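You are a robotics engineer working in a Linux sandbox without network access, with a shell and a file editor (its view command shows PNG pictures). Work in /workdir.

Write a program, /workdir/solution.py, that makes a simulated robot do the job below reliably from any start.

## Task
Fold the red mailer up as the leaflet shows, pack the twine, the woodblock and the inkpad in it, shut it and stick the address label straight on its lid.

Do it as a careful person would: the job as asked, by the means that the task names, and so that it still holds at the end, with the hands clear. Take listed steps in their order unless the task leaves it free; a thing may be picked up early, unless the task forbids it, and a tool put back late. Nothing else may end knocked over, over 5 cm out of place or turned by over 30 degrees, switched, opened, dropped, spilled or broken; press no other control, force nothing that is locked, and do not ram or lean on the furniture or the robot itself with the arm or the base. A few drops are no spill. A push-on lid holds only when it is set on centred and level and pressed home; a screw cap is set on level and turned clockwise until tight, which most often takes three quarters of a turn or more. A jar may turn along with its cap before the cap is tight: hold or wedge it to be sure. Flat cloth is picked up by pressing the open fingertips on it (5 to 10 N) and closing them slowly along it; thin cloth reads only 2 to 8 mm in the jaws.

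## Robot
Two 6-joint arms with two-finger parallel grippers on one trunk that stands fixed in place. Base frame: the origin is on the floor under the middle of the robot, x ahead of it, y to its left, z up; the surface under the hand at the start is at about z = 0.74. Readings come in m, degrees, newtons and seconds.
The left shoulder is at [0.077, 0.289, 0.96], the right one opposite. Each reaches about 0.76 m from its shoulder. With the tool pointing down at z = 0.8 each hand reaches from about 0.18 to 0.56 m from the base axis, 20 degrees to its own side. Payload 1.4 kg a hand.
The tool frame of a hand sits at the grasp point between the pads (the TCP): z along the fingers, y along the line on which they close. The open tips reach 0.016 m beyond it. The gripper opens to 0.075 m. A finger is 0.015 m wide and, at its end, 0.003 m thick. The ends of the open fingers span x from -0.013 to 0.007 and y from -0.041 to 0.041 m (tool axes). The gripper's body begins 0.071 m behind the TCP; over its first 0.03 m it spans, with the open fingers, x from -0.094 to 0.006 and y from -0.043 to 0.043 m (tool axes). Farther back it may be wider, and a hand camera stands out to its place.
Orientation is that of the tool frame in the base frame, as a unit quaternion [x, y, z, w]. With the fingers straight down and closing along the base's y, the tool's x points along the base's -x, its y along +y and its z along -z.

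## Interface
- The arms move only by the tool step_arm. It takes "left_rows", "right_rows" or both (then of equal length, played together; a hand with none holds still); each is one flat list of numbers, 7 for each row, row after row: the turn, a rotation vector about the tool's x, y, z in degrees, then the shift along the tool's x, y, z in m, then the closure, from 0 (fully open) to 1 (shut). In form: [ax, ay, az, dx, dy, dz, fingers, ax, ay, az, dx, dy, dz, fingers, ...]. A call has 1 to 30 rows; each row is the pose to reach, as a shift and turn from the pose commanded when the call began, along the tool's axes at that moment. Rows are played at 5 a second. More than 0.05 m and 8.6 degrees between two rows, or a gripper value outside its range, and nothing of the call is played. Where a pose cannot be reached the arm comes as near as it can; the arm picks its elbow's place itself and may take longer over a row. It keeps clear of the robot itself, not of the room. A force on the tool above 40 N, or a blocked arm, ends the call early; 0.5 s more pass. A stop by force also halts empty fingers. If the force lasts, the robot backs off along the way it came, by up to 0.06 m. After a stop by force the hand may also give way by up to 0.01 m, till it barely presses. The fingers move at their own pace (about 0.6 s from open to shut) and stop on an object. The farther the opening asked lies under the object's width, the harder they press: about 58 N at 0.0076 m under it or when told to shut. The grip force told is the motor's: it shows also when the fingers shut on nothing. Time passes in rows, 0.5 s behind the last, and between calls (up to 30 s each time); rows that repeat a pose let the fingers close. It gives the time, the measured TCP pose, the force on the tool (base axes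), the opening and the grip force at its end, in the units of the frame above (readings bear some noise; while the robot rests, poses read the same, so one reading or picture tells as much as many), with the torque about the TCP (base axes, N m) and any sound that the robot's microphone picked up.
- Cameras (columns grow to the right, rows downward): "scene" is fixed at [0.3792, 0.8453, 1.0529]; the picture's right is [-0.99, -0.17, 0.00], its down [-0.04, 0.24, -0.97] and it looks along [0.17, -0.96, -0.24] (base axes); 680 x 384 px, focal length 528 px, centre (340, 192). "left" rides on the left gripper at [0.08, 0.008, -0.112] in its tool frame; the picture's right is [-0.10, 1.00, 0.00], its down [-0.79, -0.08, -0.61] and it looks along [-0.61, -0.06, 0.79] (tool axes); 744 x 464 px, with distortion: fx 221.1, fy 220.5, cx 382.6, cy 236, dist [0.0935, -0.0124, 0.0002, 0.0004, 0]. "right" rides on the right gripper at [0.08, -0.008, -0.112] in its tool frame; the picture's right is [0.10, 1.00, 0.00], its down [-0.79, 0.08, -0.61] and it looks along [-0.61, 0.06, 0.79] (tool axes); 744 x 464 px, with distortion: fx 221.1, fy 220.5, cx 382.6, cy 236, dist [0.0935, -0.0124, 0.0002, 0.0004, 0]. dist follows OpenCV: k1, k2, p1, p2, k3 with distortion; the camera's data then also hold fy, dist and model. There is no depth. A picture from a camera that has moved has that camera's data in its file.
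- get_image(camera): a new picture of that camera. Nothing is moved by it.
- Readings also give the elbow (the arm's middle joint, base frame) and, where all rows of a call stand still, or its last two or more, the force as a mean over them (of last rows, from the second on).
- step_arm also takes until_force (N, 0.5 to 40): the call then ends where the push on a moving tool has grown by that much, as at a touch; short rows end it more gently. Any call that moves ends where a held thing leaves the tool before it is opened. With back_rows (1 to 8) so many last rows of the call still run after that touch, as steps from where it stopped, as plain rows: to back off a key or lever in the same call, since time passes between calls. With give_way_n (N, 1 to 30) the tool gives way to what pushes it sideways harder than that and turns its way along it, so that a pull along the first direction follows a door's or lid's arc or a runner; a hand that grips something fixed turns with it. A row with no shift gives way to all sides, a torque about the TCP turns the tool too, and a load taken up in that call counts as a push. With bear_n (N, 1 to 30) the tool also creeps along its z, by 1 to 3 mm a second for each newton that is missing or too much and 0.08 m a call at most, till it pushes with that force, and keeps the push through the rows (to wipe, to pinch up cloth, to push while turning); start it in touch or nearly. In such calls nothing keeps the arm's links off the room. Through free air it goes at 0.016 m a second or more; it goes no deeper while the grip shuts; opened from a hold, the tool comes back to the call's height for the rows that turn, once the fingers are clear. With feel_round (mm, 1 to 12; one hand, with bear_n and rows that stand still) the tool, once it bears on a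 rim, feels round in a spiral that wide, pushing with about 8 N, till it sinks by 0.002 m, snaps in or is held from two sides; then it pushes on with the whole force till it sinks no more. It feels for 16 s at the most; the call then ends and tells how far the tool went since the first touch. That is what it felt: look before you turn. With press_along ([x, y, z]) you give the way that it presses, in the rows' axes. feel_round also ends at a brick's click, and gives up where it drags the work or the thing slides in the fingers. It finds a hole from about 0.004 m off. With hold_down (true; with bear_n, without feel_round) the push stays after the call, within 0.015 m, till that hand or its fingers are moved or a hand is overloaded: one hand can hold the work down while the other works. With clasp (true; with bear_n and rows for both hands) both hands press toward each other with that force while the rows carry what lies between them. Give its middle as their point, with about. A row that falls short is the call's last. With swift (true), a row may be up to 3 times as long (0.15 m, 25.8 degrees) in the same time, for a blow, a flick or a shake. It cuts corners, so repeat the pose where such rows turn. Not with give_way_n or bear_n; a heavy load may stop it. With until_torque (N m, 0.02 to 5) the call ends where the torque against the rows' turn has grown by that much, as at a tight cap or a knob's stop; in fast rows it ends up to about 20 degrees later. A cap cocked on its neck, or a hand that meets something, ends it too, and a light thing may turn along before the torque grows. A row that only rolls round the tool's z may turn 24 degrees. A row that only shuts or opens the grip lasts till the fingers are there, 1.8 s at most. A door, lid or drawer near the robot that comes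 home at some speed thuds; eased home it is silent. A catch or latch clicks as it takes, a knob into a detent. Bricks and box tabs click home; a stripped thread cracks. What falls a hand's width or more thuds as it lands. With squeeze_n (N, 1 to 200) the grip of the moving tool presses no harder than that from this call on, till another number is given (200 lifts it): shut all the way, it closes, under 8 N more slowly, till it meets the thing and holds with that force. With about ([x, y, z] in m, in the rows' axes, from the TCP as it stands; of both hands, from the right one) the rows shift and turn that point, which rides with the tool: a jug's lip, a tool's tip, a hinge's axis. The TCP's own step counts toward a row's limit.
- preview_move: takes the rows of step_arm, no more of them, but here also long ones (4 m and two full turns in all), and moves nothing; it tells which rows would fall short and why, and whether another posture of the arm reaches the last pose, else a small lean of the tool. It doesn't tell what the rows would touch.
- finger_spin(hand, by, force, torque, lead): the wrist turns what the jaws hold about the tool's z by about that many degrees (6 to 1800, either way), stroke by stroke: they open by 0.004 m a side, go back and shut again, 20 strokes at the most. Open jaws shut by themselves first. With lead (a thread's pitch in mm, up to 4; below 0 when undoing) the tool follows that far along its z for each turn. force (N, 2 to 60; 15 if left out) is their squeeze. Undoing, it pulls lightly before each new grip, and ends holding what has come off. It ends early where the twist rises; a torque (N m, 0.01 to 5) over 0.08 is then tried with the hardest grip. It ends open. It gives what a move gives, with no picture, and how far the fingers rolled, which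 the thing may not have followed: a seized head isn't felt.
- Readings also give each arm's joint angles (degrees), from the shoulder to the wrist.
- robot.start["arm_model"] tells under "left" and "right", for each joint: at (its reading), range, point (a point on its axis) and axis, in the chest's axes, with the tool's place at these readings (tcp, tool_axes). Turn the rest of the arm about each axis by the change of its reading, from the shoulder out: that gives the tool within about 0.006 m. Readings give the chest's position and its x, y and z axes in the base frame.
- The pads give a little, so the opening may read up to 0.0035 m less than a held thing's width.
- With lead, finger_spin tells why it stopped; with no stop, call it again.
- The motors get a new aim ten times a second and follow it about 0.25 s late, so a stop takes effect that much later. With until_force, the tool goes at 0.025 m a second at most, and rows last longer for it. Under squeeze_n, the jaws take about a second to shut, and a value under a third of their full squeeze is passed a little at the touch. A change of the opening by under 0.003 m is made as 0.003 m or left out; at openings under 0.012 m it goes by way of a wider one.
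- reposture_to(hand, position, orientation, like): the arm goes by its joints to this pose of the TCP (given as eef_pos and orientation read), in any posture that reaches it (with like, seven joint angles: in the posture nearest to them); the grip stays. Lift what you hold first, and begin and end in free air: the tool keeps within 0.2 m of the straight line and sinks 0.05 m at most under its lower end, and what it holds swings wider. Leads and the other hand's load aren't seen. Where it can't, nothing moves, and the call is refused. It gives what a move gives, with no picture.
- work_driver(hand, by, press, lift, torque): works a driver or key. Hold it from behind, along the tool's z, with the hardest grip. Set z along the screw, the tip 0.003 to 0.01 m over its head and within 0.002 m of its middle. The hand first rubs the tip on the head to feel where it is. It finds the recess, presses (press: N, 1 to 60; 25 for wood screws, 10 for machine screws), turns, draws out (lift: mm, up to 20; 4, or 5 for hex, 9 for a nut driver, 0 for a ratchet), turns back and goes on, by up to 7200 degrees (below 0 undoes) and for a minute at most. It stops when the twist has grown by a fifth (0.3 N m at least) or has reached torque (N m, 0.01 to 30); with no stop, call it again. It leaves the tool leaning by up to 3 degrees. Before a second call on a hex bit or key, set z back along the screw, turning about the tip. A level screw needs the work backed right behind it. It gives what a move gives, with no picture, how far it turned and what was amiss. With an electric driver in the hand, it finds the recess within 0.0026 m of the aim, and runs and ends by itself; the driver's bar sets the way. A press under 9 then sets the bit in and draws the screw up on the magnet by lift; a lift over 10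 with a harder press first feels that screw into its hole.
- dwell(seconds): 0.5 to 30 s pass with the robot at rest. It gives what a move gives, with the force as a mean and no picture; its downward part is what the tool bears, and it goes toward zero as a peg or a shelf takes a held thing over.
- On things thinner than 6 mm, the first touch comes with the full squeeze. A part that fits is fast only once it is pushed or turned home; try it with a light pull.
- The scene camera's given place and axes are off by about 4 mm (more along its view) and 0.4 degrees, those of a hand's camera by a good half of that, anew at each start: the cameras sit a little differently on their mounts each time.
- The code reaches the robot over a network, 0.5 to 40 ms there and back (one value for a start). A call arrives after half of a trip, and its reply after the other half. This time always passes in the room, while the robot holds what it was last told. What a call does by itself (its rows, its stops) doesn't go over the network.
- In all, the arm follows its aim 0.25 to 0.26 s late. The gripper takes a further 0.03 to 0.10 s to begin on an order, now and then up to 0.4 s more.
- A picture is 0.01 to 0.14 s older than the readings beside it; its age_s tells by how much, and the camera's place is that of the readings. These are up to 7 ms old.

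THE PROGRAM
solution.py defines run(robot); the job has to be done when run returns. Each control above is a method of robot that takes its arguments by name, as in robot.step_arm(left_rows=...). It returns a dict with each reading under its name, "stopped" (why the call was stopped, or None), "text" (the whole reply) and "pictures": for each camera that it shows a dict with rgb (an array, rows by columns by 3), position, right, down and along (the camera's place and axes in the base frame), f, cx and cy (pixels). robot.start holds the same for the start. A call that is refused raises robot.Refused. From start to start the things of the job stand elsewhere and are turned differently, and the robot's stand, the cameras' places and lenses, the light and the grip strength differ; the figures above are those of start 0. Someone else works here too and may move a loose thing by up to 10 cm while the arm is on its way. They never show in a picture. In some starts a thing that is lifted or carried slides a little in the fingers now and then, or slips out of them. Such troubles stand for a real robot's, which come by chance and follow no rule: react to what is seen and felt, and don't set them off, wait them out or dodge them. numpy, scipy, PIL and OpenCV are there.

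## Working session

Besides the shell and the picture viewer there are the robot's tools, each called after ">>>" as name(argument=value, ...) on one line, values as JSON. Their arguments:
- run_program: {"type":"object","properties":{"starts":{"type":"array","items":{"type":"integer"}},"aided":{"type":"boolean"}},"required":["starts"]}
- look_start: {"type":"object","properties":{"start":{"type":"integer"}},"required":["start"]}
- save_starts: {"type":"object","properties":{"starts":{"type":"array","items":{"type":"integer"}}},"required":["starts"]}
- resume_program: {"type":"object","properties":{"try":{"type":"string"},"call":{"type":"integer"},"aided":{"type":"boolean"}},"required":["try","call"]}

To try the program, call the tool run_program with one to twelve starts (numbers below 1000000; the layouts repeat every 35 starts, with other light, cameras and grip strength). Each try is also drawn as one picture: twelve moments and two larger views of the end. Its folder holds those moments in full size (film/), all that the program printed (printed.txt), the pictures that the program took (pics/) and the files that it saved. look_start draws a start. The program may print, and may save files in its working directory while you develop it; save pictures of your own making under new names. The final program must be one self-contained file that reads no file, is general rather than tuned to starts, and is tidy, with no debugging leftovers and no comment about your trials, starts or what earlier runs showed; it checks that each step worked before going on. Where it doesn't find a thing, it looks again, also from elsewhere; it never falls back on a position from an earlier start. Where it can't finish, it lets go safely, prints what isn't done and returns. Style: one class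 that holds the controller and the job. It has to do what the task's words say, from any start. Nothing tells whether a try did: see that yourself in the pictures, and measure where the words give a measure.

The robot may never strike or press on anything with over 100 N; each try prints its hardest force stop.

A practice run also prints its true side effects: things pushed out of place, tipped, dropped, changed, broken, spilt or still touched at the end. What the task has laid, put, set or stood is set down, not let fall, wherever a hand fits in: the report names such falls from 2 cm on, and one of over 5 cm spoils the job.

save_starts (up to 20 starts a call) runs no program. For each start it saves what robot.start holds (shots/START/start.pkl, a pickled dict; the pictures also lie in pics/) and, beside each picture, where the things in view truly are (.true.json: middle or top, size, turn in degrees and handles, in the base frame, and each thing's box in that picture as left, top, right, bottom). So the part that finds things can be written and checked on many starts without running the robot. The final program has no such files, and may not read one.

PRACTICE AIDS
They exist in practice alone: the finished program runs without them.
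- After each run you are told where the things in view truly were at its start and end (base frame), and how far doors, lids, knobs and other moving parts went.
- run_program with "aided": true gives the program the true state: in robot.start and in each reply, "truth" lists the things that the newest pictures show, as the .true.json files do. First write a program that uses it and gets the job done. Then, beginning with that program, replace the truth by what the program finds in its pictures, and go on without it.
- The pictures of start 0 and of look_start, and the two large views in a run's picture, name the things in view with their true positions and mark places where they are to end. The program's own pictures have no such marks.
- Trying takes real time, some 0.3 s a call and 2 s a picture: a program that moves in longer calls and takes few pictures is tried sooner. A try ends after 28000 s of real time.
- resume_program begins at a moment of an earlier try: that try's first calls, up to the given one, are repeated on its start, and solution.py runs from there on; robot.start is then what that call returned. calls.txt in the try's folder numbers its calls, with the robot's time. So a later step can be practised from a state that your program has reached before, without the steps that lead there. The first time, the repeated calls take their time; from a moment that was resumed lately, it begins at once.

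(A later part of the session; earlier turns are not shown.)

```bash
cd /workdir; cat src/30_fold.py
```

```text
    # ------------------------------------------------------------------ folding

    def pry(self, hand, edge, side, lean, span):
        """Bend a flat flap up far enough for a finger to get under it.

        The outer finger slides along the table against the flap's edge, the inner one then bears on the card behind
        the crease, a span away, and the hand rolls over it. side is 1 if the card lies toward the lid from the edge."""
        rim = self.at([*edge, -1.5])
        into = side * rim[:3, 1]

        def station(finger, spot, gap, roll, push=0.0, bear=0.0):
            """The inner (1) or outer (-1) finger is at a spot."""
            tip = pose(spot, rim[:3, :3] @ rot("x", side * roll) @ rot("y", -lean)) @ pose([0, -finger * side * gap / 2, 0])
            return self.pushing(hand, tip, push * into - bear * UP, spot)

        spot = rim[:3, 3] - 0.009 * into
        self.go(hand, station(-1, spot + 0.015 * UP, span, -8), span)
        self.move(hand, station(-1, spot, span, -8, 0, 3), None, station(-1, rim[:3, 3], span, -7, 7, 3), None, speed=0.05)
        self.say('landed', hands=[hand])  # dev
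        spot = np.array([*apply(self.tip(hand), [0, side * span / 2, 0])[:2], TABLE + CARD])
        self.move(hand, station(1, spot, span, -3, 8, 6), station(1, spot, span, -2, 9, 18), None, (None, span - 0.004), None)
        self.say('closed', hands=[hand])  # dev
        for roll in (7, 14, 21, 28):
            width = self.now[f"{hand}_finger_gap"] - 0.001
            spot[:2] = apply(self.tip(hand), [0, side * width / 2, 0])[:2]
            self.move(hand, (station(1, spot, width, roll, 9, 18), width - 0.003), speed=0.04)
            self.say('roll', hands=[hand])  # dev
        self.wait(2)
        self.move(hand, (station(1, spot - 0.002 * UP, OPEN, roll), OPEN), None, station(1, spot + 0.02 * UP, OPEN, 16))
        self.say('pried', hands=[hand])  # dev

    def behind(self, wall, x, angle, radius, tilt, off=3):
        """Fingertips behind the front (-1) or back (1) wall when it stands at an angle."""
        c, s = cos_sin(angle)
        return self.at([x, wall * (56.5 + radius * c + off * s), radius * s - off * c], 0, 0, -wall * tilt)

    def recheck(self, *scan, mm=3):
        """Look again with both hands' cameras, as the mailer may have shifted."""
        self.box_moved(mm, mm / 2)
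        self.look(scan=scan)

    def hold_down(self, hand, *station):
        """Bear on the card hard enough for the other hand to work on it."""
        self.go(hand, raised(self.at(*station), 0.03))
        self.recheck()
        self.press(hand, self.at(*station), 22)
        self.recheck(mm=1.5)

    def slip_under(self, hand, x, edge, tilt, height):
        """Pass the lower of the open fingers under an edge that is raised to a height. Gives that finger's offset."""
        way, z = np.sign(edge), np.clip(height / 2, 3, 7)
        lower = pose([0, -0.014 * way, 0])
        outside, near, inside = (self.at([x, edge + far * way, z], 0, 0, -way * tilt) @ lower for far in (18, 6, -11))
        self.move(hand, (raised(outside, 0.002), 0.028), near, speed=0.05)
        self.say('near', hands=[hand])  # dev
        self.move(hand, self.ahead(hand, near), self.ahead(hand, inside), speed=0.05)
        self.say('under', hands=[hand])  # dev
        return lower

    def wall_stroke(self, wall, angles):
        """Stations for the hand that pushes the front (-1) or back (1) wall through some angles."""
        return [self.pushing(LEFT if wall > 0 else RIGHT,
                             self.behind(wall, 22, angle, 46, np.interp(angle, (80, 150), (44, 36))),
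                             np.interp(angle, (50, 140, 160), (2, 9, 16)) * self.way([0, *cos_sin(90 + wall * angle)]))
                for angle in angles]

    def push_wall(self, hand, wall):
        """Push a wall that is partly up past square, while the other hand bears on the base, and stay behind it."""
        self.move(hand, (self.at([22, 104 * wall, 12], 0, 0, -44 * wall), 0), self.at([22, 84 * wall, 15], 0, 0, -44 * wall),
                  *self.wall_stroke(wall, (85, 108, 130)), None, None, speed=0.09)
        self.say('held', hands=HANDS)  # dev
        self.move(hand, self.behind(wall, 22, 100, 47, 42), self.behind(wall, 22, 35, 55, 44), speed=0.12)
        self.lift(OTHER[hand])
        name = "back" if wall > 0 else "front"
        self.expect(name, 65, 4)
        self.recheck((name, 10, 95), *[("lid", -30, 25)] * (wall > 0), mm=5)

    def raise_front(self):
        """Pry the front wall off the table, get a finger under it and fold it up."""
        for _ in range(6):
            if self.angles()["front"] < 6.5:
                self.go(RIGHT, self.at([30, -100, 60], 0, 0, 15), OPEN)
                self.hold_down(LEFT, [20, 135, 2], 0, 0, -30)
                self.pry(RIGHT, (30, -114), 1, 12, 0.068)
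                self.lift(LEFT)
            self.go(RIGHT, self.at([22, -132, 30], 0, 0, 45), 0.028)
            self.recheck(("front", 0, 40))
            if self.angles()["front"] < 6.5:
                continue
            self.hold_down(LEFT, [22, 25, 2], 0, 0, -25)
            lower = self.slip_under(RIGHT, 22, -114, 45, 57 * cos_sin(self.angles()["front"])[1])
            self.move(RIGHT, *[self.pushing(RIGHT, self.behind(-1, 22, angle, 43, 45, 2) @ lower,
                                            self.way([0, *(2 + angle / 16) * cos_sin(90 - angle)]))
                               for angle in (22, 45, 60, 78)], None, None, speed=0.07)
            self.say('lifted', hands=[RIGHT])  # dev
            self.move(RIGHT, self.behind(-1, 22, 45, 53, 45) @ lower, self.at([22, -128, 20], 0, 0, 45) @ lower,
                      (self.at([22, -128, 14], 0, 0, 44), 0), speed=0.1)
            self.expect("front", 30, 4)
            self.recheck(("front", 0, 60))
            if self.angles()["front"] > 16:
                self.push_wall(RIGHT, -1)
                if self.angles()["front"] > 50:
                    return
            else:
                self.expect("front", 6, 2)
                self.lift(LEFT)
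        raise Trouble("the front wall would not come up")

    def lift_lid(self):
        """Take the lid by its loosened tuck flap and draw it upright, and the back wall with it."""
        lower = self.slip_under(LEFT, 0, 274, 48, 51 * cos_sin(self.angles()["tuck"])[1])
        self.move(LEFT, self.behind(1, 0, 10, 201, 48) @ lower, self.behind(1, 0, 22, 199, 48) @ lower, speed=0.1)
        self.move(LEFT, (self.behind(1, 0, 23, 199, 48), 0), None, None, speed=0.04)
        self.say('grip', hands=[LEFT])  # dev
        if self.now["left_finger_gap"] < 0.001:
            return
        radius = norm(1000 * apply(inv(self.box()), self.tip(LEFT)[:3, 3]) - [0, 56.5, 0])
        self.move(LEFT, *[self.pushing(LEFT, self.behind(1, 0, angle, radius, tilt) @ pose(R=rot("y", (45 - angle) / 3.5)),
                                       self.way([0, *4 * cos_sin(angle)]))
                          for angle, tilt in ((45, 40), (65, 28), (85, 18), (98, 10))], None, None, speed=0.1)
        self.say('up', hands=HANDS)  # dev
        self.move(LEFT, self.tip(LEFT), (None, 0.04), None, self.behind(1, 0, 70, radius, 30),
                  self.behind(1, 0, 45, radius + 40, 40), speed=0.12)
        for crease, angle in (("back", 44), ("lid", 3), ("tuck", 0)):
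            self.expect(crease, angle, 4)
        self.recheck(("back", 5, 65), ("lid", -5, 30))

    def raise_back(self):
        for _ in range(6):
            if self.angles()["back"] < 8:
                self.go(LEFT, self.at([0, 245, 60]), OPEN)
            self.hold_down(RIGHT, [10, -14, 2], 0, 0, 16)
            if self.angles()["back"] < 8:
                if self.angles()["tuck"] < 12:
                    self.pry(LEFT, (-35, 275), -1, 0, 0.063)
                self.go(LEFT, self.at([0, 286, 36], 0, 0, -48), 0.028)
                self.recheck(("tuck", 0, 30))
                if self.angles()["tuck"] > 6:
                    self.lift_lid()
            if self.angles()["back"] < 8:
                self.lift(RIGHT)
                continue
            self.move(LEFT, (self.behind(1, 22, np.clip(self.angles()["back"] - 20, 3, 25), 225, 45), 0))
            self.push_wall(LEFT, 1)
            if self.angles()["back"] > 50:
                return
        raise Trouble("the back wall would not come up")

    def square_walls(self):
        """Push both walls toward each other, far past square, so that they spring back to square."""
        walls = {"back": (LEFT, 1), "front": (RIGHT, -1)}
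        most = dict.fromkeys(walls, 162)
        for _ in range(4):
            self.go(RIGHT, self.behind(-1, 22, 40, 60, 44))
            self.recheck()
            self.play({hand: [self.behind(wall, 22, self.angles()[name] - 12, 46, 44)] for name, (hand, wall) in walls.items()})
            self.play({hand: self.wall_stroke(wall, (85, 105, 125, 140, most[name])) for name, (hand, wall) in walls.items()},
                      speed=0.05)
            self.wait(4)
            self.say('held', hands=HANDS)  # dev
            self.play({hand: [self.behind(wall, 22, *station) for station in ((135, 47, 36), (105, 50, 40), (50, 80, 44))]
                       for hand, wall in walls.values()}, speed=0.1)
            for name in walls:
                self.expect(name, 88, 4)
                for side in HANDS:
                    self.expect(f"{side} {name} ear", -15, 8)
            self.expect("lid", -15, 5)
            self.recheck(("back", 40, 105), ("front", 40, 105), ("lid", -35, 25), mm=5)
            if min(self.angles()[name] for name in walls) > 83.5:
                return
            for name in walls:
                most[name] += np.clip(87 - self.angles()[name], -5, 7)
        if min(self.angles()[name] for name in walls) < 80:
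            raise Trouble("the walls would not stay up")

    def grip_card(self, hand, where, gap, back):
        """Close the fingers on a panel. where: gives the fingertips' pose from the present estimate."""
        for _ in range(3):
            self.go(hand, where() @ pose([0, 0, -back]), gap)
            self.recheck()
            self.move(hand, where() @ pose([0, 0, -0.8 * back]), where(), speed=0.1)
            self.fingers(hand, 0)
            self.say('grip', hands=[hand])  # dev
            if self.now[f"{hand}_finger_gap"] > 0.001:
                return
            self.let_go(hand, gap, back)
        raise Trouble(f"the {hand} hand could not get hold of the mailer")

    def grip_front(self, hand):
        def where():
            c, s = cos_sin(self.angles()["front"])
            return self.at([-50, -56.5 - 35 * c, 25 * s], 0, 27, -2)

        self.grip_card(hand, where, 0.034, 0.052)

    def shift(self, hand, site, held):
        """Slide the mailer to a site by a panel that a hand holds at a given pose."""
        if not self.lies_at(self.sites[site]):
            first, last = self.box(), placed(self.sites[site], TABLE + CARD / 2)
            self.move(hand, *[blend(first, last, t) @ inv(first) @ held for t in np.linspace(0, 1, 9)], None, speed=0.1)
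            self.box_moved(6, 4, self.sites[site])

    def stand_by(self, hand):
        """Put a hand where its camera sees its side of the mailer."""
        self.go(hand, self.at([150, -20, 110], 135, 25, 15))

    def fold_ear(self, hand, wall):
        """Sweep an ear in, far past square so that it springs back to square."""
        name, way = f"{hand} {wall} ear", 1 if wall == "back" else -1
        for further in (0, 3, 6, 6):
            stations = [self.pushing(hand, self.at([x, y + way * further * (angle > 150), z], *turn),
                                     self.way([*-cos_sin(way * (90 - angle)), 0]) * (1 + angle / 80))
                        for angle, (x, y, z), *turn in EAR_STROKES[wall]]
            self.go(hand, stations[0])
            self.move(hand, *stations, speed=0.07)
            self.wait(2)
            self.say('ear', hands=[hand])  # dev
            self.move(hand, *stations[-2:1:-1], stations[2] @ pose([0, 0, -0.04]), speed=0.12)
            self.expect(name, 90, 8)
            self.stand_by(hand)
            self.recheck((name, -40, 120), (wall, 60, 100), mm=4)
            if self.angles()[name] > 84:
                return
        if self.angles()[name] < 70:
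            raise Trouble(f"the {name} would not stay in")

    def straighten_back(self, hand):
        """Draw the back wall, which gives way while its ear is folded, upright again by that ear."""
        def on_ear(angle, ear):
            wall = panel_frames(self.box(), {"back": angle})["back"] @ pose([0, 0.0565, 0], rot("x", -90))
            return self.at([*[85, 0] + 36 * cos_sin(-ear), 24], 90, 36, 0, wall)

        self.grip_card(hand, lambda: on_ear(self.angles()["back"], self.angles()[f"{hand} back ear"]), 0.036, 0.05)
        self.move(hand, on_ear(88, 92), self.pushing(hand, on_ear(94, 92), -3 * UP), None, speed=0.04)
        self.say('upright', hands=[hand])  # dev
        self.move(hand, (None, 0.03), None, self.tip(hand) @ pose([0, 0, -0.06]), speed=0.12)
        self.expect("back", 87, 2)
        self.say('free')  # dev

    def roll_side(self, hand):
        """Raise a side wall and roll it over the ears."""
        holder = OTHER[hand]

        def station(x, z, gap, tilt, y=0.0, lean=30.0):
            """The tip of the finger that is nearer the middle of the box is at x, z."""
            return self.at([x, y, z], 90, lean, tilt) @ pose([0, -self.mirror * gap / 2000, 0]), gap / 1000

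        def behind(centre, radius, angle):
            return np.add(centre, radius * cos_sin(angle) + 3 * cos_sin(angle - 90))

        self.go(hand, *station(228, 14, 0, 45, -25, 10))
        level, edge = self.aim(holder), self.at([-88, 0, 0])[:3, 3]
        self.move(holder, pose(edge, rot(self.way([0, 1, 0]), -8 * self.mirror)) @ pose(-edge) @ self.tip(holder), None)
        self.say('tipped')  # dev
        self.move(hand, station(222, 8, 0, 45, -25, 10), station(198, 8, 0, 45, -25, 10),
                  station(*behind((88, 0), 108, 18), 0, 45, -25, 10), speed=0.1)
        self.move(holder, level, None)
        self.say('under', hands=[hand])  # dev
        self.move(hand, *[station(*behind((88, 0), 106, angle), gap, tilt, y, lean) for angle, gap, tilt, y, lean in
                          ((35, 0, 45, -25, 15), (55, 10, 45, -20, 25), (75, 30, 40, -10, 30), (90, 45, 35, 0, 30))], speed=0.1)
        self.move(hand, *[station(*behind((88, 58), 49, angle), gap, tilt) for angle, gap, tilt in
                          ((112, 50, 30), (135, 54, 25), (158, 56, 20), (180, 56, 14))], speed=0.08)
        self.say('r180', hands=[hand])  # dev
        for angle, tilt in ((195, 7), (210, 1), (228, -1), (246, -1)):
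            x, z = behind((81.5, 58), 43, angle)
            self.move(hand, station(x, z, 90 - x, tilt), speed=0.05)
        self.say('r246', hands=[hand])  # dev
        for part in ("outer", "top", "inner", "front ear", "back ear"):
            self.expect(f"{hand} {part}", 90, 1)

    def seat(self, hand):
        """Squeeze a rolled wall lightly and stroke it down, so that its tabs drop into their slots. True at a click."""
        self.move(hand, (self.at([85, 0, 18], 90, 30), 0.0075), None, None, speed=0.04)
        heard = self.now["text"]
        self.say('squeezed', hands=[hand])  # dev
        self.move(hand, self.at([85, 0, 6], 90, 30), None, speed=0.04)
        self.say('stroked', hands=[hand])  # dev
        return "click" in heard + self.now["text"]

    def hold_side(self, hand):
        hold = self.at([85, 0, 22], 90, 30)
        self.move(hand, (None, 0.014), None, hold, speed=0.06)
        self.fingers(hand, 0)
        self.move(hand, self.pushing(hand, hold, -8 * UP), None)

    def fold_side(self, hand, hold):
        """Fold the ears of one side and roll its wall over them. hold: the other hand's station, mirrored likewise."""
        holder, self.mirror = OTHER[hand], -SIDE[hand]
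        self.park(hand)
        self.shift(holder, hand, raised(self.at(*hold), 0.002))
        self.move(holder, self.pushing(holder, self.at(*hold), -9 * UP), None)
        self.stand_by(hand)
        self.recheck(mm=6)
        for wall in ("back", "front"):
            self.fold_ear(hand, wall)
        if not self.seated:
            self.straighten_back(hand)
        self.roll_side(hand)
        seated = self.seat(hand)
        self.hold_side(hand)
        self.say('holding', hands=[hand])  # dev
        if not 0.006 < self.now[f"{hand}_finger_gap"] < 0.0095:
            raise Trouble(f"the {hand} wall would not roll in")
        return seated

    def fold_right(self):
        self.park(RIGHT)
        self.grip_front(LEFT)
        self.seated = {RIGHT: self.fold_side(RIGHT, ([-50, -56.5, 23], 0, 27))}

    def fold_left(self):
        self.let_go(LEFT, 0.03)
        seated = self.seated
        seated[LEFT] = self.fold_side(LEFT, ([-85, 0, 22], 90, 30))
        for hand, self.mirror in ((RIGHT, 1), (LEFT, -1)) * 3:
            if not seated[hand]:
                self.move(hand, (self.at([85, 0, 20], 90, 30), 0.014), None)
                seated[hand] = self.seat(hand)
                self.hold_side(hand)
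        self.note('seated', seated)  # dev
        self.mirror = 1
        self.let_go(LEFT, 0.025, 0.07)
        self.park(LEFT)
        self.shift(RIGHT, "lid", self.at([85, 0, 24], 90, 30))
        self.let_go(RIGHT, 0.025, 0.07)
        self.look(*HANDS, "scene")
```

```bash
cd /workdir; cat src/05_plan.py src/20_survey.py src/25_goods.py src/27_site.py
```

```text
# Poses from which the left hand's camera gauges its arm: shift from the middle of the work, heading, lean, tilt.
GAUGING = [(0, 0.07, 0.12, -60, 15, 0), (0.05, 0.19, 0.1, -100, 15, -10), (-0.02, 0.16, 0.11, -80, 40, 10),
           (0.1, 0.05, 0.06, -40, 35, 0), (0.05, 0, 0.05, 0, 15, -20), (-0.07, 0.06, 0.045, -30, -8, 0),
           (0, 0.02, 0.045, -110, 20, 25), (-0.01, 0.12, 0.1, -10, 0, 15)]

# How the right hand sweeps an ear in: the ear's angle, the fingertips' place (mm), heading, lean and tilt.
EAR_STROKES = {
    "back": [(-55, (114, 106, 30), 104, 31, 54), (20, (123, 51, 29), 92, 31, 53), (50, (112, 34, 23), 87, 36, 53),
             (85, (92, 23, 22), 84, 39, 52), (115, (72, 25, 20), 84, 39, 52), (140, (58, 34, 19), 82, 41, 52),
             (162, (51, 46, 19), 79, 45, 52)],
    "front": [(-55, (113, -102, 32), 122, 37, 21), (20, (123, -45, 32), 122, 37, 21), (50, (112, -28, 32), 122, 37, 21),
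              (85, (92, -20, 32), 122, 37, 21), (115, (73, -20, 32), 128, 35, 20), (140, (59, -24, 31), 136, 32, 17),
              (162, (51, -34, 31), 142, 30, 16)],
}

# How a wing and the tuck flap are folded: angle, the finger's distance from the crease (mm), and gap (mm) or force (N).
WING_STROKE = (0, 41, 0), (30, 41, 22), (60, 39, 48), (90, 35, 56), (115, 31, 46), (140, 28, 32)
TUCK_STROKE = (0, 43, 1), (15, 43, 4), (45, 43, 5), (75, 42, 6), (105, 39, 6), (125, 37, 7), (140, 36, 7)

# The sites where the mailer is worked on: the best place, the hands' most awkward poses there (point in mm,
# heading, lean, tilt), the outline that lies on the table and the points that need the table under them.
SIDE_POSES = [((228, -25, 8), 90, 10, 45)] + [stroke[k][1:] for stroke in EAR_STROKES.values() for k in (0, 2, 6)]
FLAT = EDGE_POINT[EDGE_CUT][::4]
FLAPS = FLAT[np.abs(FLAT[:, 1]) < 0.058]
CORNERS = [(-88, -50), (88, -50), (-88, 56), (88, 56)]
SITES = {
    "walls": ((0.43, -0.03, 6),
              {RIGHT: [((30, -135, 8), 0, 0, 45), ((22, -135, 8), 0, 0, 45), ((30, -76, 8), 0, 12, -21)],
               LEFT: [((0, 288, 8), 0, 0, -48), ((0, 25, 197), 0, 16, -10), ((0, 228, 167), 0, 0, -40),
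                      ((22, 15, 20), 0, 0, -36), ((-69, -59, 62), 0, 27, -2)]},
              FLAT, [(30, -125), (-35, 282), (0, 285), (-70, -56), (-70, 56)]),
    RIGHT: ((0.44, 0.0, -80), {RIGHT: SIDE_POSES, LEFT: [((-50, -56, 23), 0, 27, 0)]}, FLAPS, CORNERS),
    LEFT: ((0.44, -0.04, -100),
           {RIGHT: [((85, 0, 6), 90, 30, 0)],
            LEFT: [((-x, y, z), 180 - heading, lean, -tilt) for (x, y, z), heading, lean, tilt in SIDE_POSES]},
           FLAPS.clip(None, 0.09), CORNERS),
    "lid": ((0.42, 0.0, -105), {RIGHT: [((132, 83, 168), 180, 60, 9), ((0, -25, 90), 180, 25, -40)],
                                LEFT: [((-120, 72, 130), 180, -60, -6), ((24, -55, 102), 90, 18, 0),
                                       ((18, -36, 88), 90, 36, 0), ((24, -28, 10), 90, 18, 0), ((-55, -15, 76), 180, -60, -72)]},
            FLAPS.clip(-0.09, 0.09), CORNERS),
}

# Spots on the flat blank (mm) that fingertips may bear on to slide it, and the point that it is turned about.
BLANK_SPOTS = [(s * x, y, 2) for s in (-1, 1) for x, y in
               ((185, 0), (117, 0), (108, -80), (108, 80), (98, 180), (50, -85), (45, 248), (45, 170), (50, 0), (50, 85))]
HUB = np.array([0.0, 0.055, 0.0])



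    # ------------------------------------------------------------------ finding things

    def watch(self, hand, spot, distance=0.15):
        """Take a picture of a spot with a hand's camera, from where the mailer does not hide it."""
        tips = [pose(spot, hand_axes(heading, lean)) @ pose([-0.02, 0, -distance])
                for heading in range(-150, 151, 30) for lean in (-15, 0, 20, 40, 55)]
        frames, now = panel_frames(self.box(), self.angles()), inv(self.tip(hand))
        eyes = [apply(tip, camera_mount(hand)[:3, 3] - TIP) for tip in tips]
        patch = ground_grid(spot, 0.025, 0.025, spot[2])
        cost = [0.00004 * norm(turn_of(now @ tip)) - 0.02 * unit(eye - spot)[2]
                + 0.05 * (first_hit(frames, eye, patch)[1] < 0.9).mean() for tip, eye in zip(tips, eyes)]
        self.go(hand, tips[np.argmax(self.ease(hand, tips, OPEN).clip(None, 0.02) * 3 - cost)], OPEN)
        return self.view(hand)

    def flat_panels(self):
        return [name for name in PANELS if all(abs(self.angles()[crease]) < 3 for crease in lineage(name))]

    def level(self, place):
        """The height of what a thing at a place lies on."""
        local = apply(inv(self.box()), [*place[:2], TABLE])
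        return TABLE + CARD * any(beyond_outline(PANELS[name][3], local) < 0 for name in self.flat_panels())

    def in_mailer(self, place, half=(0.088, 0.057)):
        local = apply(inv(self.box()), [*place[:2], TABLE])
        return bool(self.seated) and (np.abs(local[:2]) < half).all()

    def spot(self, view, name, centre, half):
        """A thing's likeness and place in a picture. Finds off the table, or of another thing, are passed over."""
        view, ground = dict(view, rgb=view["rgb"].copy()), (self.level(centre), self.in_mailer(centre))
        for _ in GOODS:
            likeness, place = find_thing(view, name, np.array(centre), half, *ground)
            self.seen(name, likeness, place)  # dev
            rivals = [find_thing(view, other, place, 0.012, *ground)[0] for other in GOODS if other != name]
            if map_value(self.map["edge"], place) > -0.06 and likeness > max(rivals):
                return likeness, place
            patch = project(view, apply(placed(place, TABLE + 0.02), np.c_[oval(54, 54), np.zeros(18)]))
            paint(view["rgb"], np.nan_to_num(patch), RED)
        return 0.0, place

    def locate(self, name):
        """Look for a thing where it was last seen, and then all over its side of the table."""
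        hand, z = LEFT if name in GOODS else RIGHT, TABLE + THINGS[name][0]
        spots = [(0.45, -0.38), (0.28, -0.5), (0.6, -0.4), (0.12, -0.62)]
        if name in GOODS:
            spots = [self.box()[:2, 3], (0.45, 0.2), (0.3, 0.15), (0.62, 0.2), (0.3, -0.05), (0.58, 0.0)]
        for spot in [self.things[name][:2], *spots]:
            for distance, half in ((0.16, 0.17), (0.12, 0.06)):
                try:
                    likeness, place = self.spot(self.watch(hand, [*spot, z], distance), name, spot, half)
                except Trouble:
                    break
                if likeness < 0.6:
                    break
                if norm(place[:2] - spot) < 0.04 and likeness > 0.72:
                    self.things[name] = place
                    return
                spot = place[:2]
        raise Trouble(f"the {name} is not to be seen")

    def survey(self):
        """Find the blank, gauge both arms against its outline, and map the table with what lies on it."""
        views = [self.view(camera, picture) for camera, picture in self.robot.start["pictures"].items()]
        self.box_moved(15, 5, (0.42, 0, 0))
        self.park(*HANDS)
        views += [self.view(camera) for camera in (*HANDS, "scene")]
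        share, place = find_blank(views[-3:])
        if share < 0.4:
            views = [self.watch(hand, [0.42, 0.1 * SIDE[hand], TABLE], 0.22) for hand in HANDS]
            share, place = find_blank(views)
        if share < 0.4:
            raise Trouble("the flat mailer is not to be seen")
        self.box_moved(15, 5, place)
        self.fit(views[-3:], 32)
        middle = np.array([0.385, np.clip(place[1], -0.08, 0.06), TABLE])
        for hand in HANDS:
            for x, y, z, heading, lean, tilt in GAUGING:
                side = SIDE[hand]
                self.move(hand, pose(middle + [x, side * y, z], hand_axes(side * heading, lean, side * tilt)), None)
                views.append(self.view(hand))
                self.fit(views[-1:], 20)
            self.park(hand)
        self.say('gauged')  # dev
        for view in views:
            view["pose"] = self.camera_pose(view, self.x)
        for name, centre in (*((name, (0.47, 0.15)) for name in GOODS), ("label", (0.38, -0.42))):
            finds = [find_thing(view, name, np.array(centre), 0.33) for view in views[:6]
                     if view["camera"] != (RIGHT if name in GOODS else LEFT)]
            support = [sum(max(likeness - 0.5, 0) for likeness, other in finds if np.hypot(*(other - place)[:2]) < 0.025)
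                       for _, place in finds]
            self.things[name] = finds[np.argmax(support)][1]
            self.seen(name, max(support), self.things[name])  # dev
            if max(support) < 0.55:
                self.locate(name)
        feeder = placed(self.things["label"], TABLE + 0.0375) @ pose([0, 0.031, 0])
        self.blocks["feeder"] = feeder, np.array([0.06, 0.072, 0.038])
        known = (blank_gap(self.box(), MAP) < 0.02) | (norm(MAP - feeder[:3, 3], axis=-1) < 0.15)
        for name in GOODS:
            known |= norm(MAP[..., :2] - self.things[name][:2], axis=-1) < 0.05
        self.map = map_table(views, np.array([self.box()[:2, 3], *(self.things[name][:2] for name in GOODS)]), known)
        self.show_map(views)  # dev

    # ------------------------------------------------------------------ handling the goods

    def hold(self, place, turn, lean):
        """The fingertip pose that holds one of the goods at a place."""
        return placed(place, self.level(place) + 0.01) @ pose(R=hand_axes(turn, lean)) @ pose([0.002, 0, 0.005])

    def best_hold(self, name, place, lean, turns, spare):
        """The room that the best way to hold a thing at a place leaves, and its turn."""
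        gap, tips = GOODS[name][0] + spare, [self.hold(place, turn, lean) for turn in turns]
        room = np.minimum(self.ease(LEFT, tips, gap, (name, "table", *self.flat_panels())),
                          self.ease(LEFT, [raised(tip, 0.04) for tip in tips], gap, (name, "table")))
        return room.max(), turns[room.argmax()]

    def best_transfer(self, name, goal, headings):
        """The room that the best way to take a thing to a place leaves, with its turn, lean and last heading."""
        ways = []
        for lean in (20, 14, 26, 6, 34, 45):
            first, turn = self.best_hold(name, self.things[name], lean, GOODS[name][1], self.spare(name))
            last, heading = self.best_hold(name, goal, lean, headings, 0.007)
            ways.append((min(first, 0.012) + min(last, 0.012) - 0.005 * (lean > 40), first, turn, lean, heading))
        return max(ways, key=lambda way: way[0])[1:]

    def spare(self, name):
        """How much wider than a thing the fingers open to pick it up."""
        return 0.012 if self.in_mailer(self.things[name]) else 0.026

    def drag(self, name, toward):
        """Close the fingers anyhow on a thing that cannot be gripped squarely, and slide it toward a spot."""
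        place, gap = self.things[name], min(GOODS[name][0] + 1.5 * self.spare(name), OPEN)
        way = np.array([*(toward[:2] - place[:2]), 0])
        shift = pose(way * min(1, 0.08 / norm(way)))
        tips = [placed(place, self.level(place) + 0.007 + 0.0005 * abs(tilt)) @ pose(R=hand_axes(turn, lean, tilt))
                for turn in range(0, 360, 15) for lean in (-15, 5, 20, 35, 44, 51) for tilt in (-15, 0, 15)]
        ease = np.min([self.ease(LEFT, [T @ tip for tip in tips], gap, (name, "table", *self.flat_panels()))
                       for T in (pose(), pose(0.025 * UP), shift)], axis=0)
        tip = tips[np.argmax(ease.clip(None, 0.015) - [0.5 * tip[2, 3] + 0.005 * tip[2, 2] for tip in tips])]
        self.note('drag', name, '%.3f' % ease.max())  # dev
        self.go(LEFT, raised(tip, 0.025), gap)
        self.move(LEFT, raised(tip, 0.004), speed=0.1)
        self.settle(LEFT, tip)
        self.fingers(LEFT, 0.02)
        self.move(LEFT, shift @ raised(self.aim(LEFT), 0.003), speed=0.08)
        self.move(LEFT, (None, gap), None, raised(self.aim(LEFT), 0.05), speed=0.12)
        self.things[name][:2] += shift[:2, 3]

    def pick_up(self, name, turn, lean):
        """Grip a thing, after a last look from just above it, and lift it. Returns whether it is in the hand."""
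        width, turns, _ = GOODS[name]
        self.go(LEFT, raised(self.hold(self.things[name], turn, lean), 0.05), width + self.spare(name))
        if not self.in_mailer(self.things[name]):
            likeness, place = self.spot(self.view(LEFT), name, self.things[name], 0.03)
            change = wrap(place[2] - self.things[name][2], turns[1]) * (name != "twine")
            if likeness < 0.5 or abs(change) > 25:
                return False
            self.things[name] = np.array([*place[:2], self.things[name][2] + change])
        tip = self.hold(self.things[name], turn, lean)
        self.move(LEFT, raised(tip, 0.025), raised(tip, 0.004), speed=0.1)
        self.settle(LEFT, tip)
        self.fingers(LEFT, width - 0.011)
        self.say('gripped', hands=[LEFT])  # dev
        self.move(LEFT, raised(tip, 0.035), speed=0.1, carrying=True)
        self.say('lifted', hands=[LEFT])  # dev
        return self.holds(name)

    def holds(self, name):
        return abs(self.now["left_finger_gap"] - GOODS[name][0]) < 0.008 and self.now["left_grip_force"] > 8

    def put_down(self, name, tip):
        """Lower a thing to a pose and let go of it. Returns whether it was held all the way."""
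        for height in (0.024, 0.008):
            if self.move(LEFT, self.ahead(LEFT, raised(tip, height)), speed=0.08, carrying=True) and height > 0.02:
                self.settle(LEFT, raised(tip, height))
        self.move(LEFT, self.ahead(LEFT, raised(tip, -0.002)), speed=0.04)
        held = self.holds(name)
        self.say('down', hands=[LEFT])  # dev
        self.move(LEFT, (None, GOODS[name][0] + 0.007), None, raised(self.aim(LEFT), 0.06), speed=0.12)
        return held

    def transfer(self, name, turn, lean, goal):
        """Take a thing to a new place. goal: gives the fingertips' pose there from the present estimate."""
        height = 0.07 if self.seated and not self.in_mailer(self.things[name]) else 0.035
        held = self.pick_up(name, turn, lean)
        if held:
            way = self.route(LEFT, raised(goal(), height), GOODS[name][0], but=[name], load=(-0.012, 0.028))
            held = self.move(LEFT, *way, speed=0.2, carrying=True) or self.holds(name)
        if held:
            if self.seated:
                self.recheck(mm=2)
            self.move(LEFT, raised(goal(), height), carrying=True)
            held = self.put_down(name, goal())
        else:
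            self.say('lost', hands=[LEFT])  # dev
            self.let_go(LEFT, GOODS[name][0] + 0.012, 0.02)
        self.things[name][:2] = self.tip(LEFT)[:2, 3]
        return held

    def set_aside(self, name, room):
        """Move a thing to a handy spot. room: for each map cell, how far it is from where the thing must not be."""
        for other in GOODS:
            if other != name:
                room = np.minimum(room, norm(MAP[..., :2] - self.things[other][:2], axis=-1) - 0.035)
        reach = norm(MAP - arm_base(LEFT) * [1, 1, 0] - TABLE * UP, axis=-1)
        room = np.min([room, self.map["edge"] + 0.02, self.map["low"] - 0.03, MAP[..., 0] - 0.19, 0.68 - reach,
                       MAP[..., 1] + 0.1], axis=0)
        for _ in range(7):
            self.locate(name)
            merit = room.clip(None, 0.052) - 0.03 * norm(MAP[..., :2] - self.things[name][:2], axis=-1)
            spot = MAP[np.unravel_index((merit - 0.15 * (np.abs(reach - 0.38) - 0.1).clip(0)).argmax(), merit.shape)]
            goal = (*spot[:2], 0)
            ease, turn, lean, heading = self.best_transfer(name, goal, range(-90, 91, 30))
            self.note('aside', name, spot[:2] * 1000, 'room %.3f ease %.3f' % (map_value(room, spot), ease), turn, lean, heading)  # dev
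            if ease < 0.004:
                self.drag(name, np.array([0.4, 0.22]))
            elif self.transfer(name, turn, lean, lambda: self.hold(goal, heading, lean)):
                self.things[name][2] = heading - turn
                return
        raise Trouble(f"the {name} could not be moved")

    def pack(self, name):
        def slot():
            return place_of(self.box() @ pose(np.divide([*GOODS[name][2], 0], 1000)))

        self.park(RIGHT)
        set_down = False
        for attempt in range(8):
            self.locate(name)
            self.recheck()
            ease, turn, lean, _ = self.best_transfer(name, slot(), [90])
            self.note('pack', name, 'ease %.3f' % ease, turn, lean)  # dev
            clear_of_flaps = self.in_mailer(self.things[name], np.array([0.072, 0.055]) - GOODS[name][0] / 2)
            if clear_of_flaps and (set_down or ease < 0 or attempt > 4):
                return
            set_down = False
            if ease > (0 if self.in_mailer(self.things[name]) else 0.004):
                set_down = self.transfer(name, turn, lean, lambda: self.hold(slot(), 90, lean))
            elif self.in_mailer(self.things[name]):
                self.drag(name, slot())
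            else:
                beside = apply(inv(self.box()), MAP)
                self.set_aside(name, np.maximum(np.abs(beside[..., 0]) - 0.13, -beside[..., 1] - 0.1))
        raise Trouble(f"the {name} could not be packed")

    # ------------------------------------------------------------------ laying the blank ready

    def card_room(self, box, outline, shifts=np.zeros((1, 3))):
        """How far an outline of the mailer stays from fixed things, at a pose and shifted from it."""
        rim = apply(box, outline) + shifts[:, None]
        feeder = block_gap(np.concatenate([rim, 0 * rim[..., :1]], -1), *self.blocks["feeder"])
        return np.minimum(feeder, map_value(self.map["low"], rim)).min(1)

    def site_balls(self, place, poses):
        return np.array([arm_balls(hand, self.at(*station, placed(place)), 0.02)
                         for hand in HANDS for station in poses[hand]])

    def choose_site(self, usual, poses, outline, supports):
        """The place near the usual one that leaves the hands room for some poses and the mailer on the table."""
        best = -np.inf, None
        shifts = [np.array([x, y, yaw]) for x in np.arange(-0.02, 0.045, 0.01) for y in np.arange(-0.09, 0.17, 0.015)
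                  for yaw in (-15, -10, -5, 0, 5, 10)]
        for cost, shift in sorted((norm(shift * [0.2, 0.08, 0.0006]), tuple(shift)) for shift in shifts):
            place = np.add(usual, shift)
            box = placed(place)
            room = min(0.025, self.card_room(box, outline)[0],
                       map_value(self.map["edge"], apply(box, np.c_[supports, np.zeros(len(supports))] / 1000)).min())
            if room - cost > best[0]:
                room = min(room, *(gaps.min() for gaps in self.room_gaps(self.site_balls(place, poses)).values()))
            if room - cost > best[0]:
                room = min(room, *(0.002 * self.margin(hand, self.at(*station, box))
                                   for hand in HANDS for station in poses[hand]))
            if room - cost > best[0]:
                best = room - cost, place
        self.note('site', best[1] * [1000, 1000, 1], '%.3f' % best[0])  # dev
        return best[1]

    def plan_slide(self, goal):
        """Poses of the flat blank, in small steps to a place, that keep it on the table and off other things."""
        start = place_of(self.box())
        first, last = (apply(placed(place), HUB) for place in (start, goal))
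        shifts, short = ground_grid((0, 0), 0.12, 0.015, 0).reshape(-1, 3), wrap(goal[2] - start[2])
        goods = np.array([placed(self.things[name])[:3, 3] for name in GOODS])
        plans = []
        for turn in [short] + [short - 360 * np.sign(short)] * int(abs(short) > 140):
            count = int(max(abs(turn) / 10, norm(last - first) / 0.03)) + 1
            path, merits, shift = [], [], np.zeros(3)
            for i in range(1, count + 1):
                hub = first + (last - first) * i / count
                box = placed([*hub[:2], start[2] + turn * i / count], TABLE + CARD / 2) @ pose(-HUB)
                room = np.min([self.card_room(box, FLAT, shifts), map_value(self.map["edge"], hub + shifts) - 0.06,
                               0.1 - np.abs(hub[0] + shifts[:, 0] - 0.42)], axis=0)
                merit = (room.clip(None, 0.025) + 0.15 * blank_gap(box, goods - shifts[:, None]).clip(-0.02, 0.045).sum(1)
                         - 0.03 * norm(shifts, axis=1) - 0.04 * norm(shifts - shift, axis=1)
                         - (norm(shifts, axis=1) > 0.04 * (count - i) + 1e-6))
                shift = shifts[merit.argmax()]
                path.append(pose(shift) @ box)
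                merits.append(merit.max())
            plans.append((min(merits) + np.mean(merits) - 0.0001 * abs(turn), path))
        return max(plans, key=lambda plan: plan[0])[1]

    def slide(self, path, spots):
        """Bear on two spots of the mailer and slide it along as many of some poses as both hands can follow."""
        path = [self.box(), *path]

        def bearing(hand, point):
            out = (point - arm_base(hand))[:2]
            lean = np.clip(170 * (norm(out) - 0.4), -8, 35)
            return pose(point, rot(np.cross([*unit(out), 0], UP), lean) @ hand_axes(-15 * SIDE[hand], 0, -8 * SIDE[hand]))

        tracks = {hand: [] for hand in HANDS}
        for hand in HANDS:
            for spot in spots:
                track = []
                for box in path[:11]:
                    tip = bearing(hand, apply(box, np.divide(spot, 1000)))
                    balls = arm_balls(hand, tip, 0)
                    if (map_value(self.map["edge"], tip[:3, 3]) < 0.025 or arm_angles(hand, tip @ pose(-TIP))[1] < 12
                            or min(gaps.min() for gaps in self.room_gaps(balls).values()) < 0.015):
                        break
                    track.append((tip, balls))
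                tracks[hand].append(track)
        best = 0, None
        for left in tracks[LEFT]:
            for right in tracks[RIGHT]:
                pairs = []
                for (a, own), (b, other) in zip(left, right):
                    if a[1, 3] - b[1, 3] < 0.08 or ball_gap(own, other).min() < 0.035:
                        break
                    pairs.append((a, b))
                if len(pairs) > 1:
                    a, b = (tip[:3, 3] for tip in pairs[0])
                    merit = (len(pairs) - 1) * min(norm(a - b), 0.26) - 0.1 * abs(a[0] + b[0] - 0.8)
                    best = max(best, (merit + 1, pairs), key=lambda entry: entry[0])
        if best[1] is None:
            raise Trouble("the hands cannot both reach the mailer")
        strokes = {}
        for hand, tips in zip(HANDS, zip(*best[1])):
            if ball_gap(arm_balls(hand, tips[0], 0), arm_balls(OTHER[hand], self.tip(OTHER[hand]), 0)).min() < 0.04:
                self.park(OTHER[hand])
            self.go(hand, raised(tips[0], 0.015))
            strokes[hand] = [raised(tips[0], -0.002), self.pushing(hand, tips[0], -7 * UP), None]
            strokes[hand] += [self.pushing(hand, b, 4 * unit(b[:3, 3] - a[:3, 3] + 1e-6) - 7 * UP)
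                              for a, b in zip(tips, tips[1:])]
        self.play(strokes, speed=0.08, in_step=True)
        self.say('slid', hands=HANDS)  # dev
        self.lift(*HANDS, height=0.06)
        self.box_moved(10, 4, place_of(path[len(best[1]) - 1]))
        self.look(*HANDS, "scene")

    def lies_at(self, place):
        miss = place_of(self.box()) - place
        return np.hypot(*miss[:2]) < 0.012 and abs(wrap(miss[2])) < 4

    def lay_ready(self):
        """Choose where to fold, clear the goods out of the way and slide the blank there."""
        self.sites = {name: self.choose_site(*site) for name, site in SITES.items()}
        boxes = [placed(place) for place in self.sites.values()]
        boxes = [blend(a, b, t) for a, b in zip(boxes, boxes[1:-1]) for t in np.linspace(0, 1, 7)]
        flaps = [norm((np.abs(apply(inv(box), MAP)[..., :2]) - [0.212, 0.06]).clip(0), axis=-1) for box in boxes]
        balls = np.concatenate([self.site_balls(self.sites[name], site[1]) for name, site in SITES.items()]).reshape(-1, 4)
        low = [norm(MAP[..., :2] - (x, y), axis=-1) - r for x, y, z, r in balls if z - r < TABLE + 0.026]
        room = np.min([blank_gap(box, MAP) for box in self.plan_slide(self.sites["walls"])] + flaps + low, axis=0)
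        for name in sorted(GOODS, key=lambda name: map_value(room, self.things[name])):
            if map_value(room, self.things[name]) < 0.036:
                self.set_aside(name, np.minimum(room, blank_gap(self.box(), MAP)))
        self.park(LEFT)
        self.box_moved(2, 1)
        self.look(*HANDS, "scene")
        for _ in range(9):
            if self.lies_at(self.sites["walls"]):
                return
            self.slide(self.plan_slide(self.sites["walls"]), BLANK_SPOTS)
        raise Trouble("the blank would not slide into place")
```

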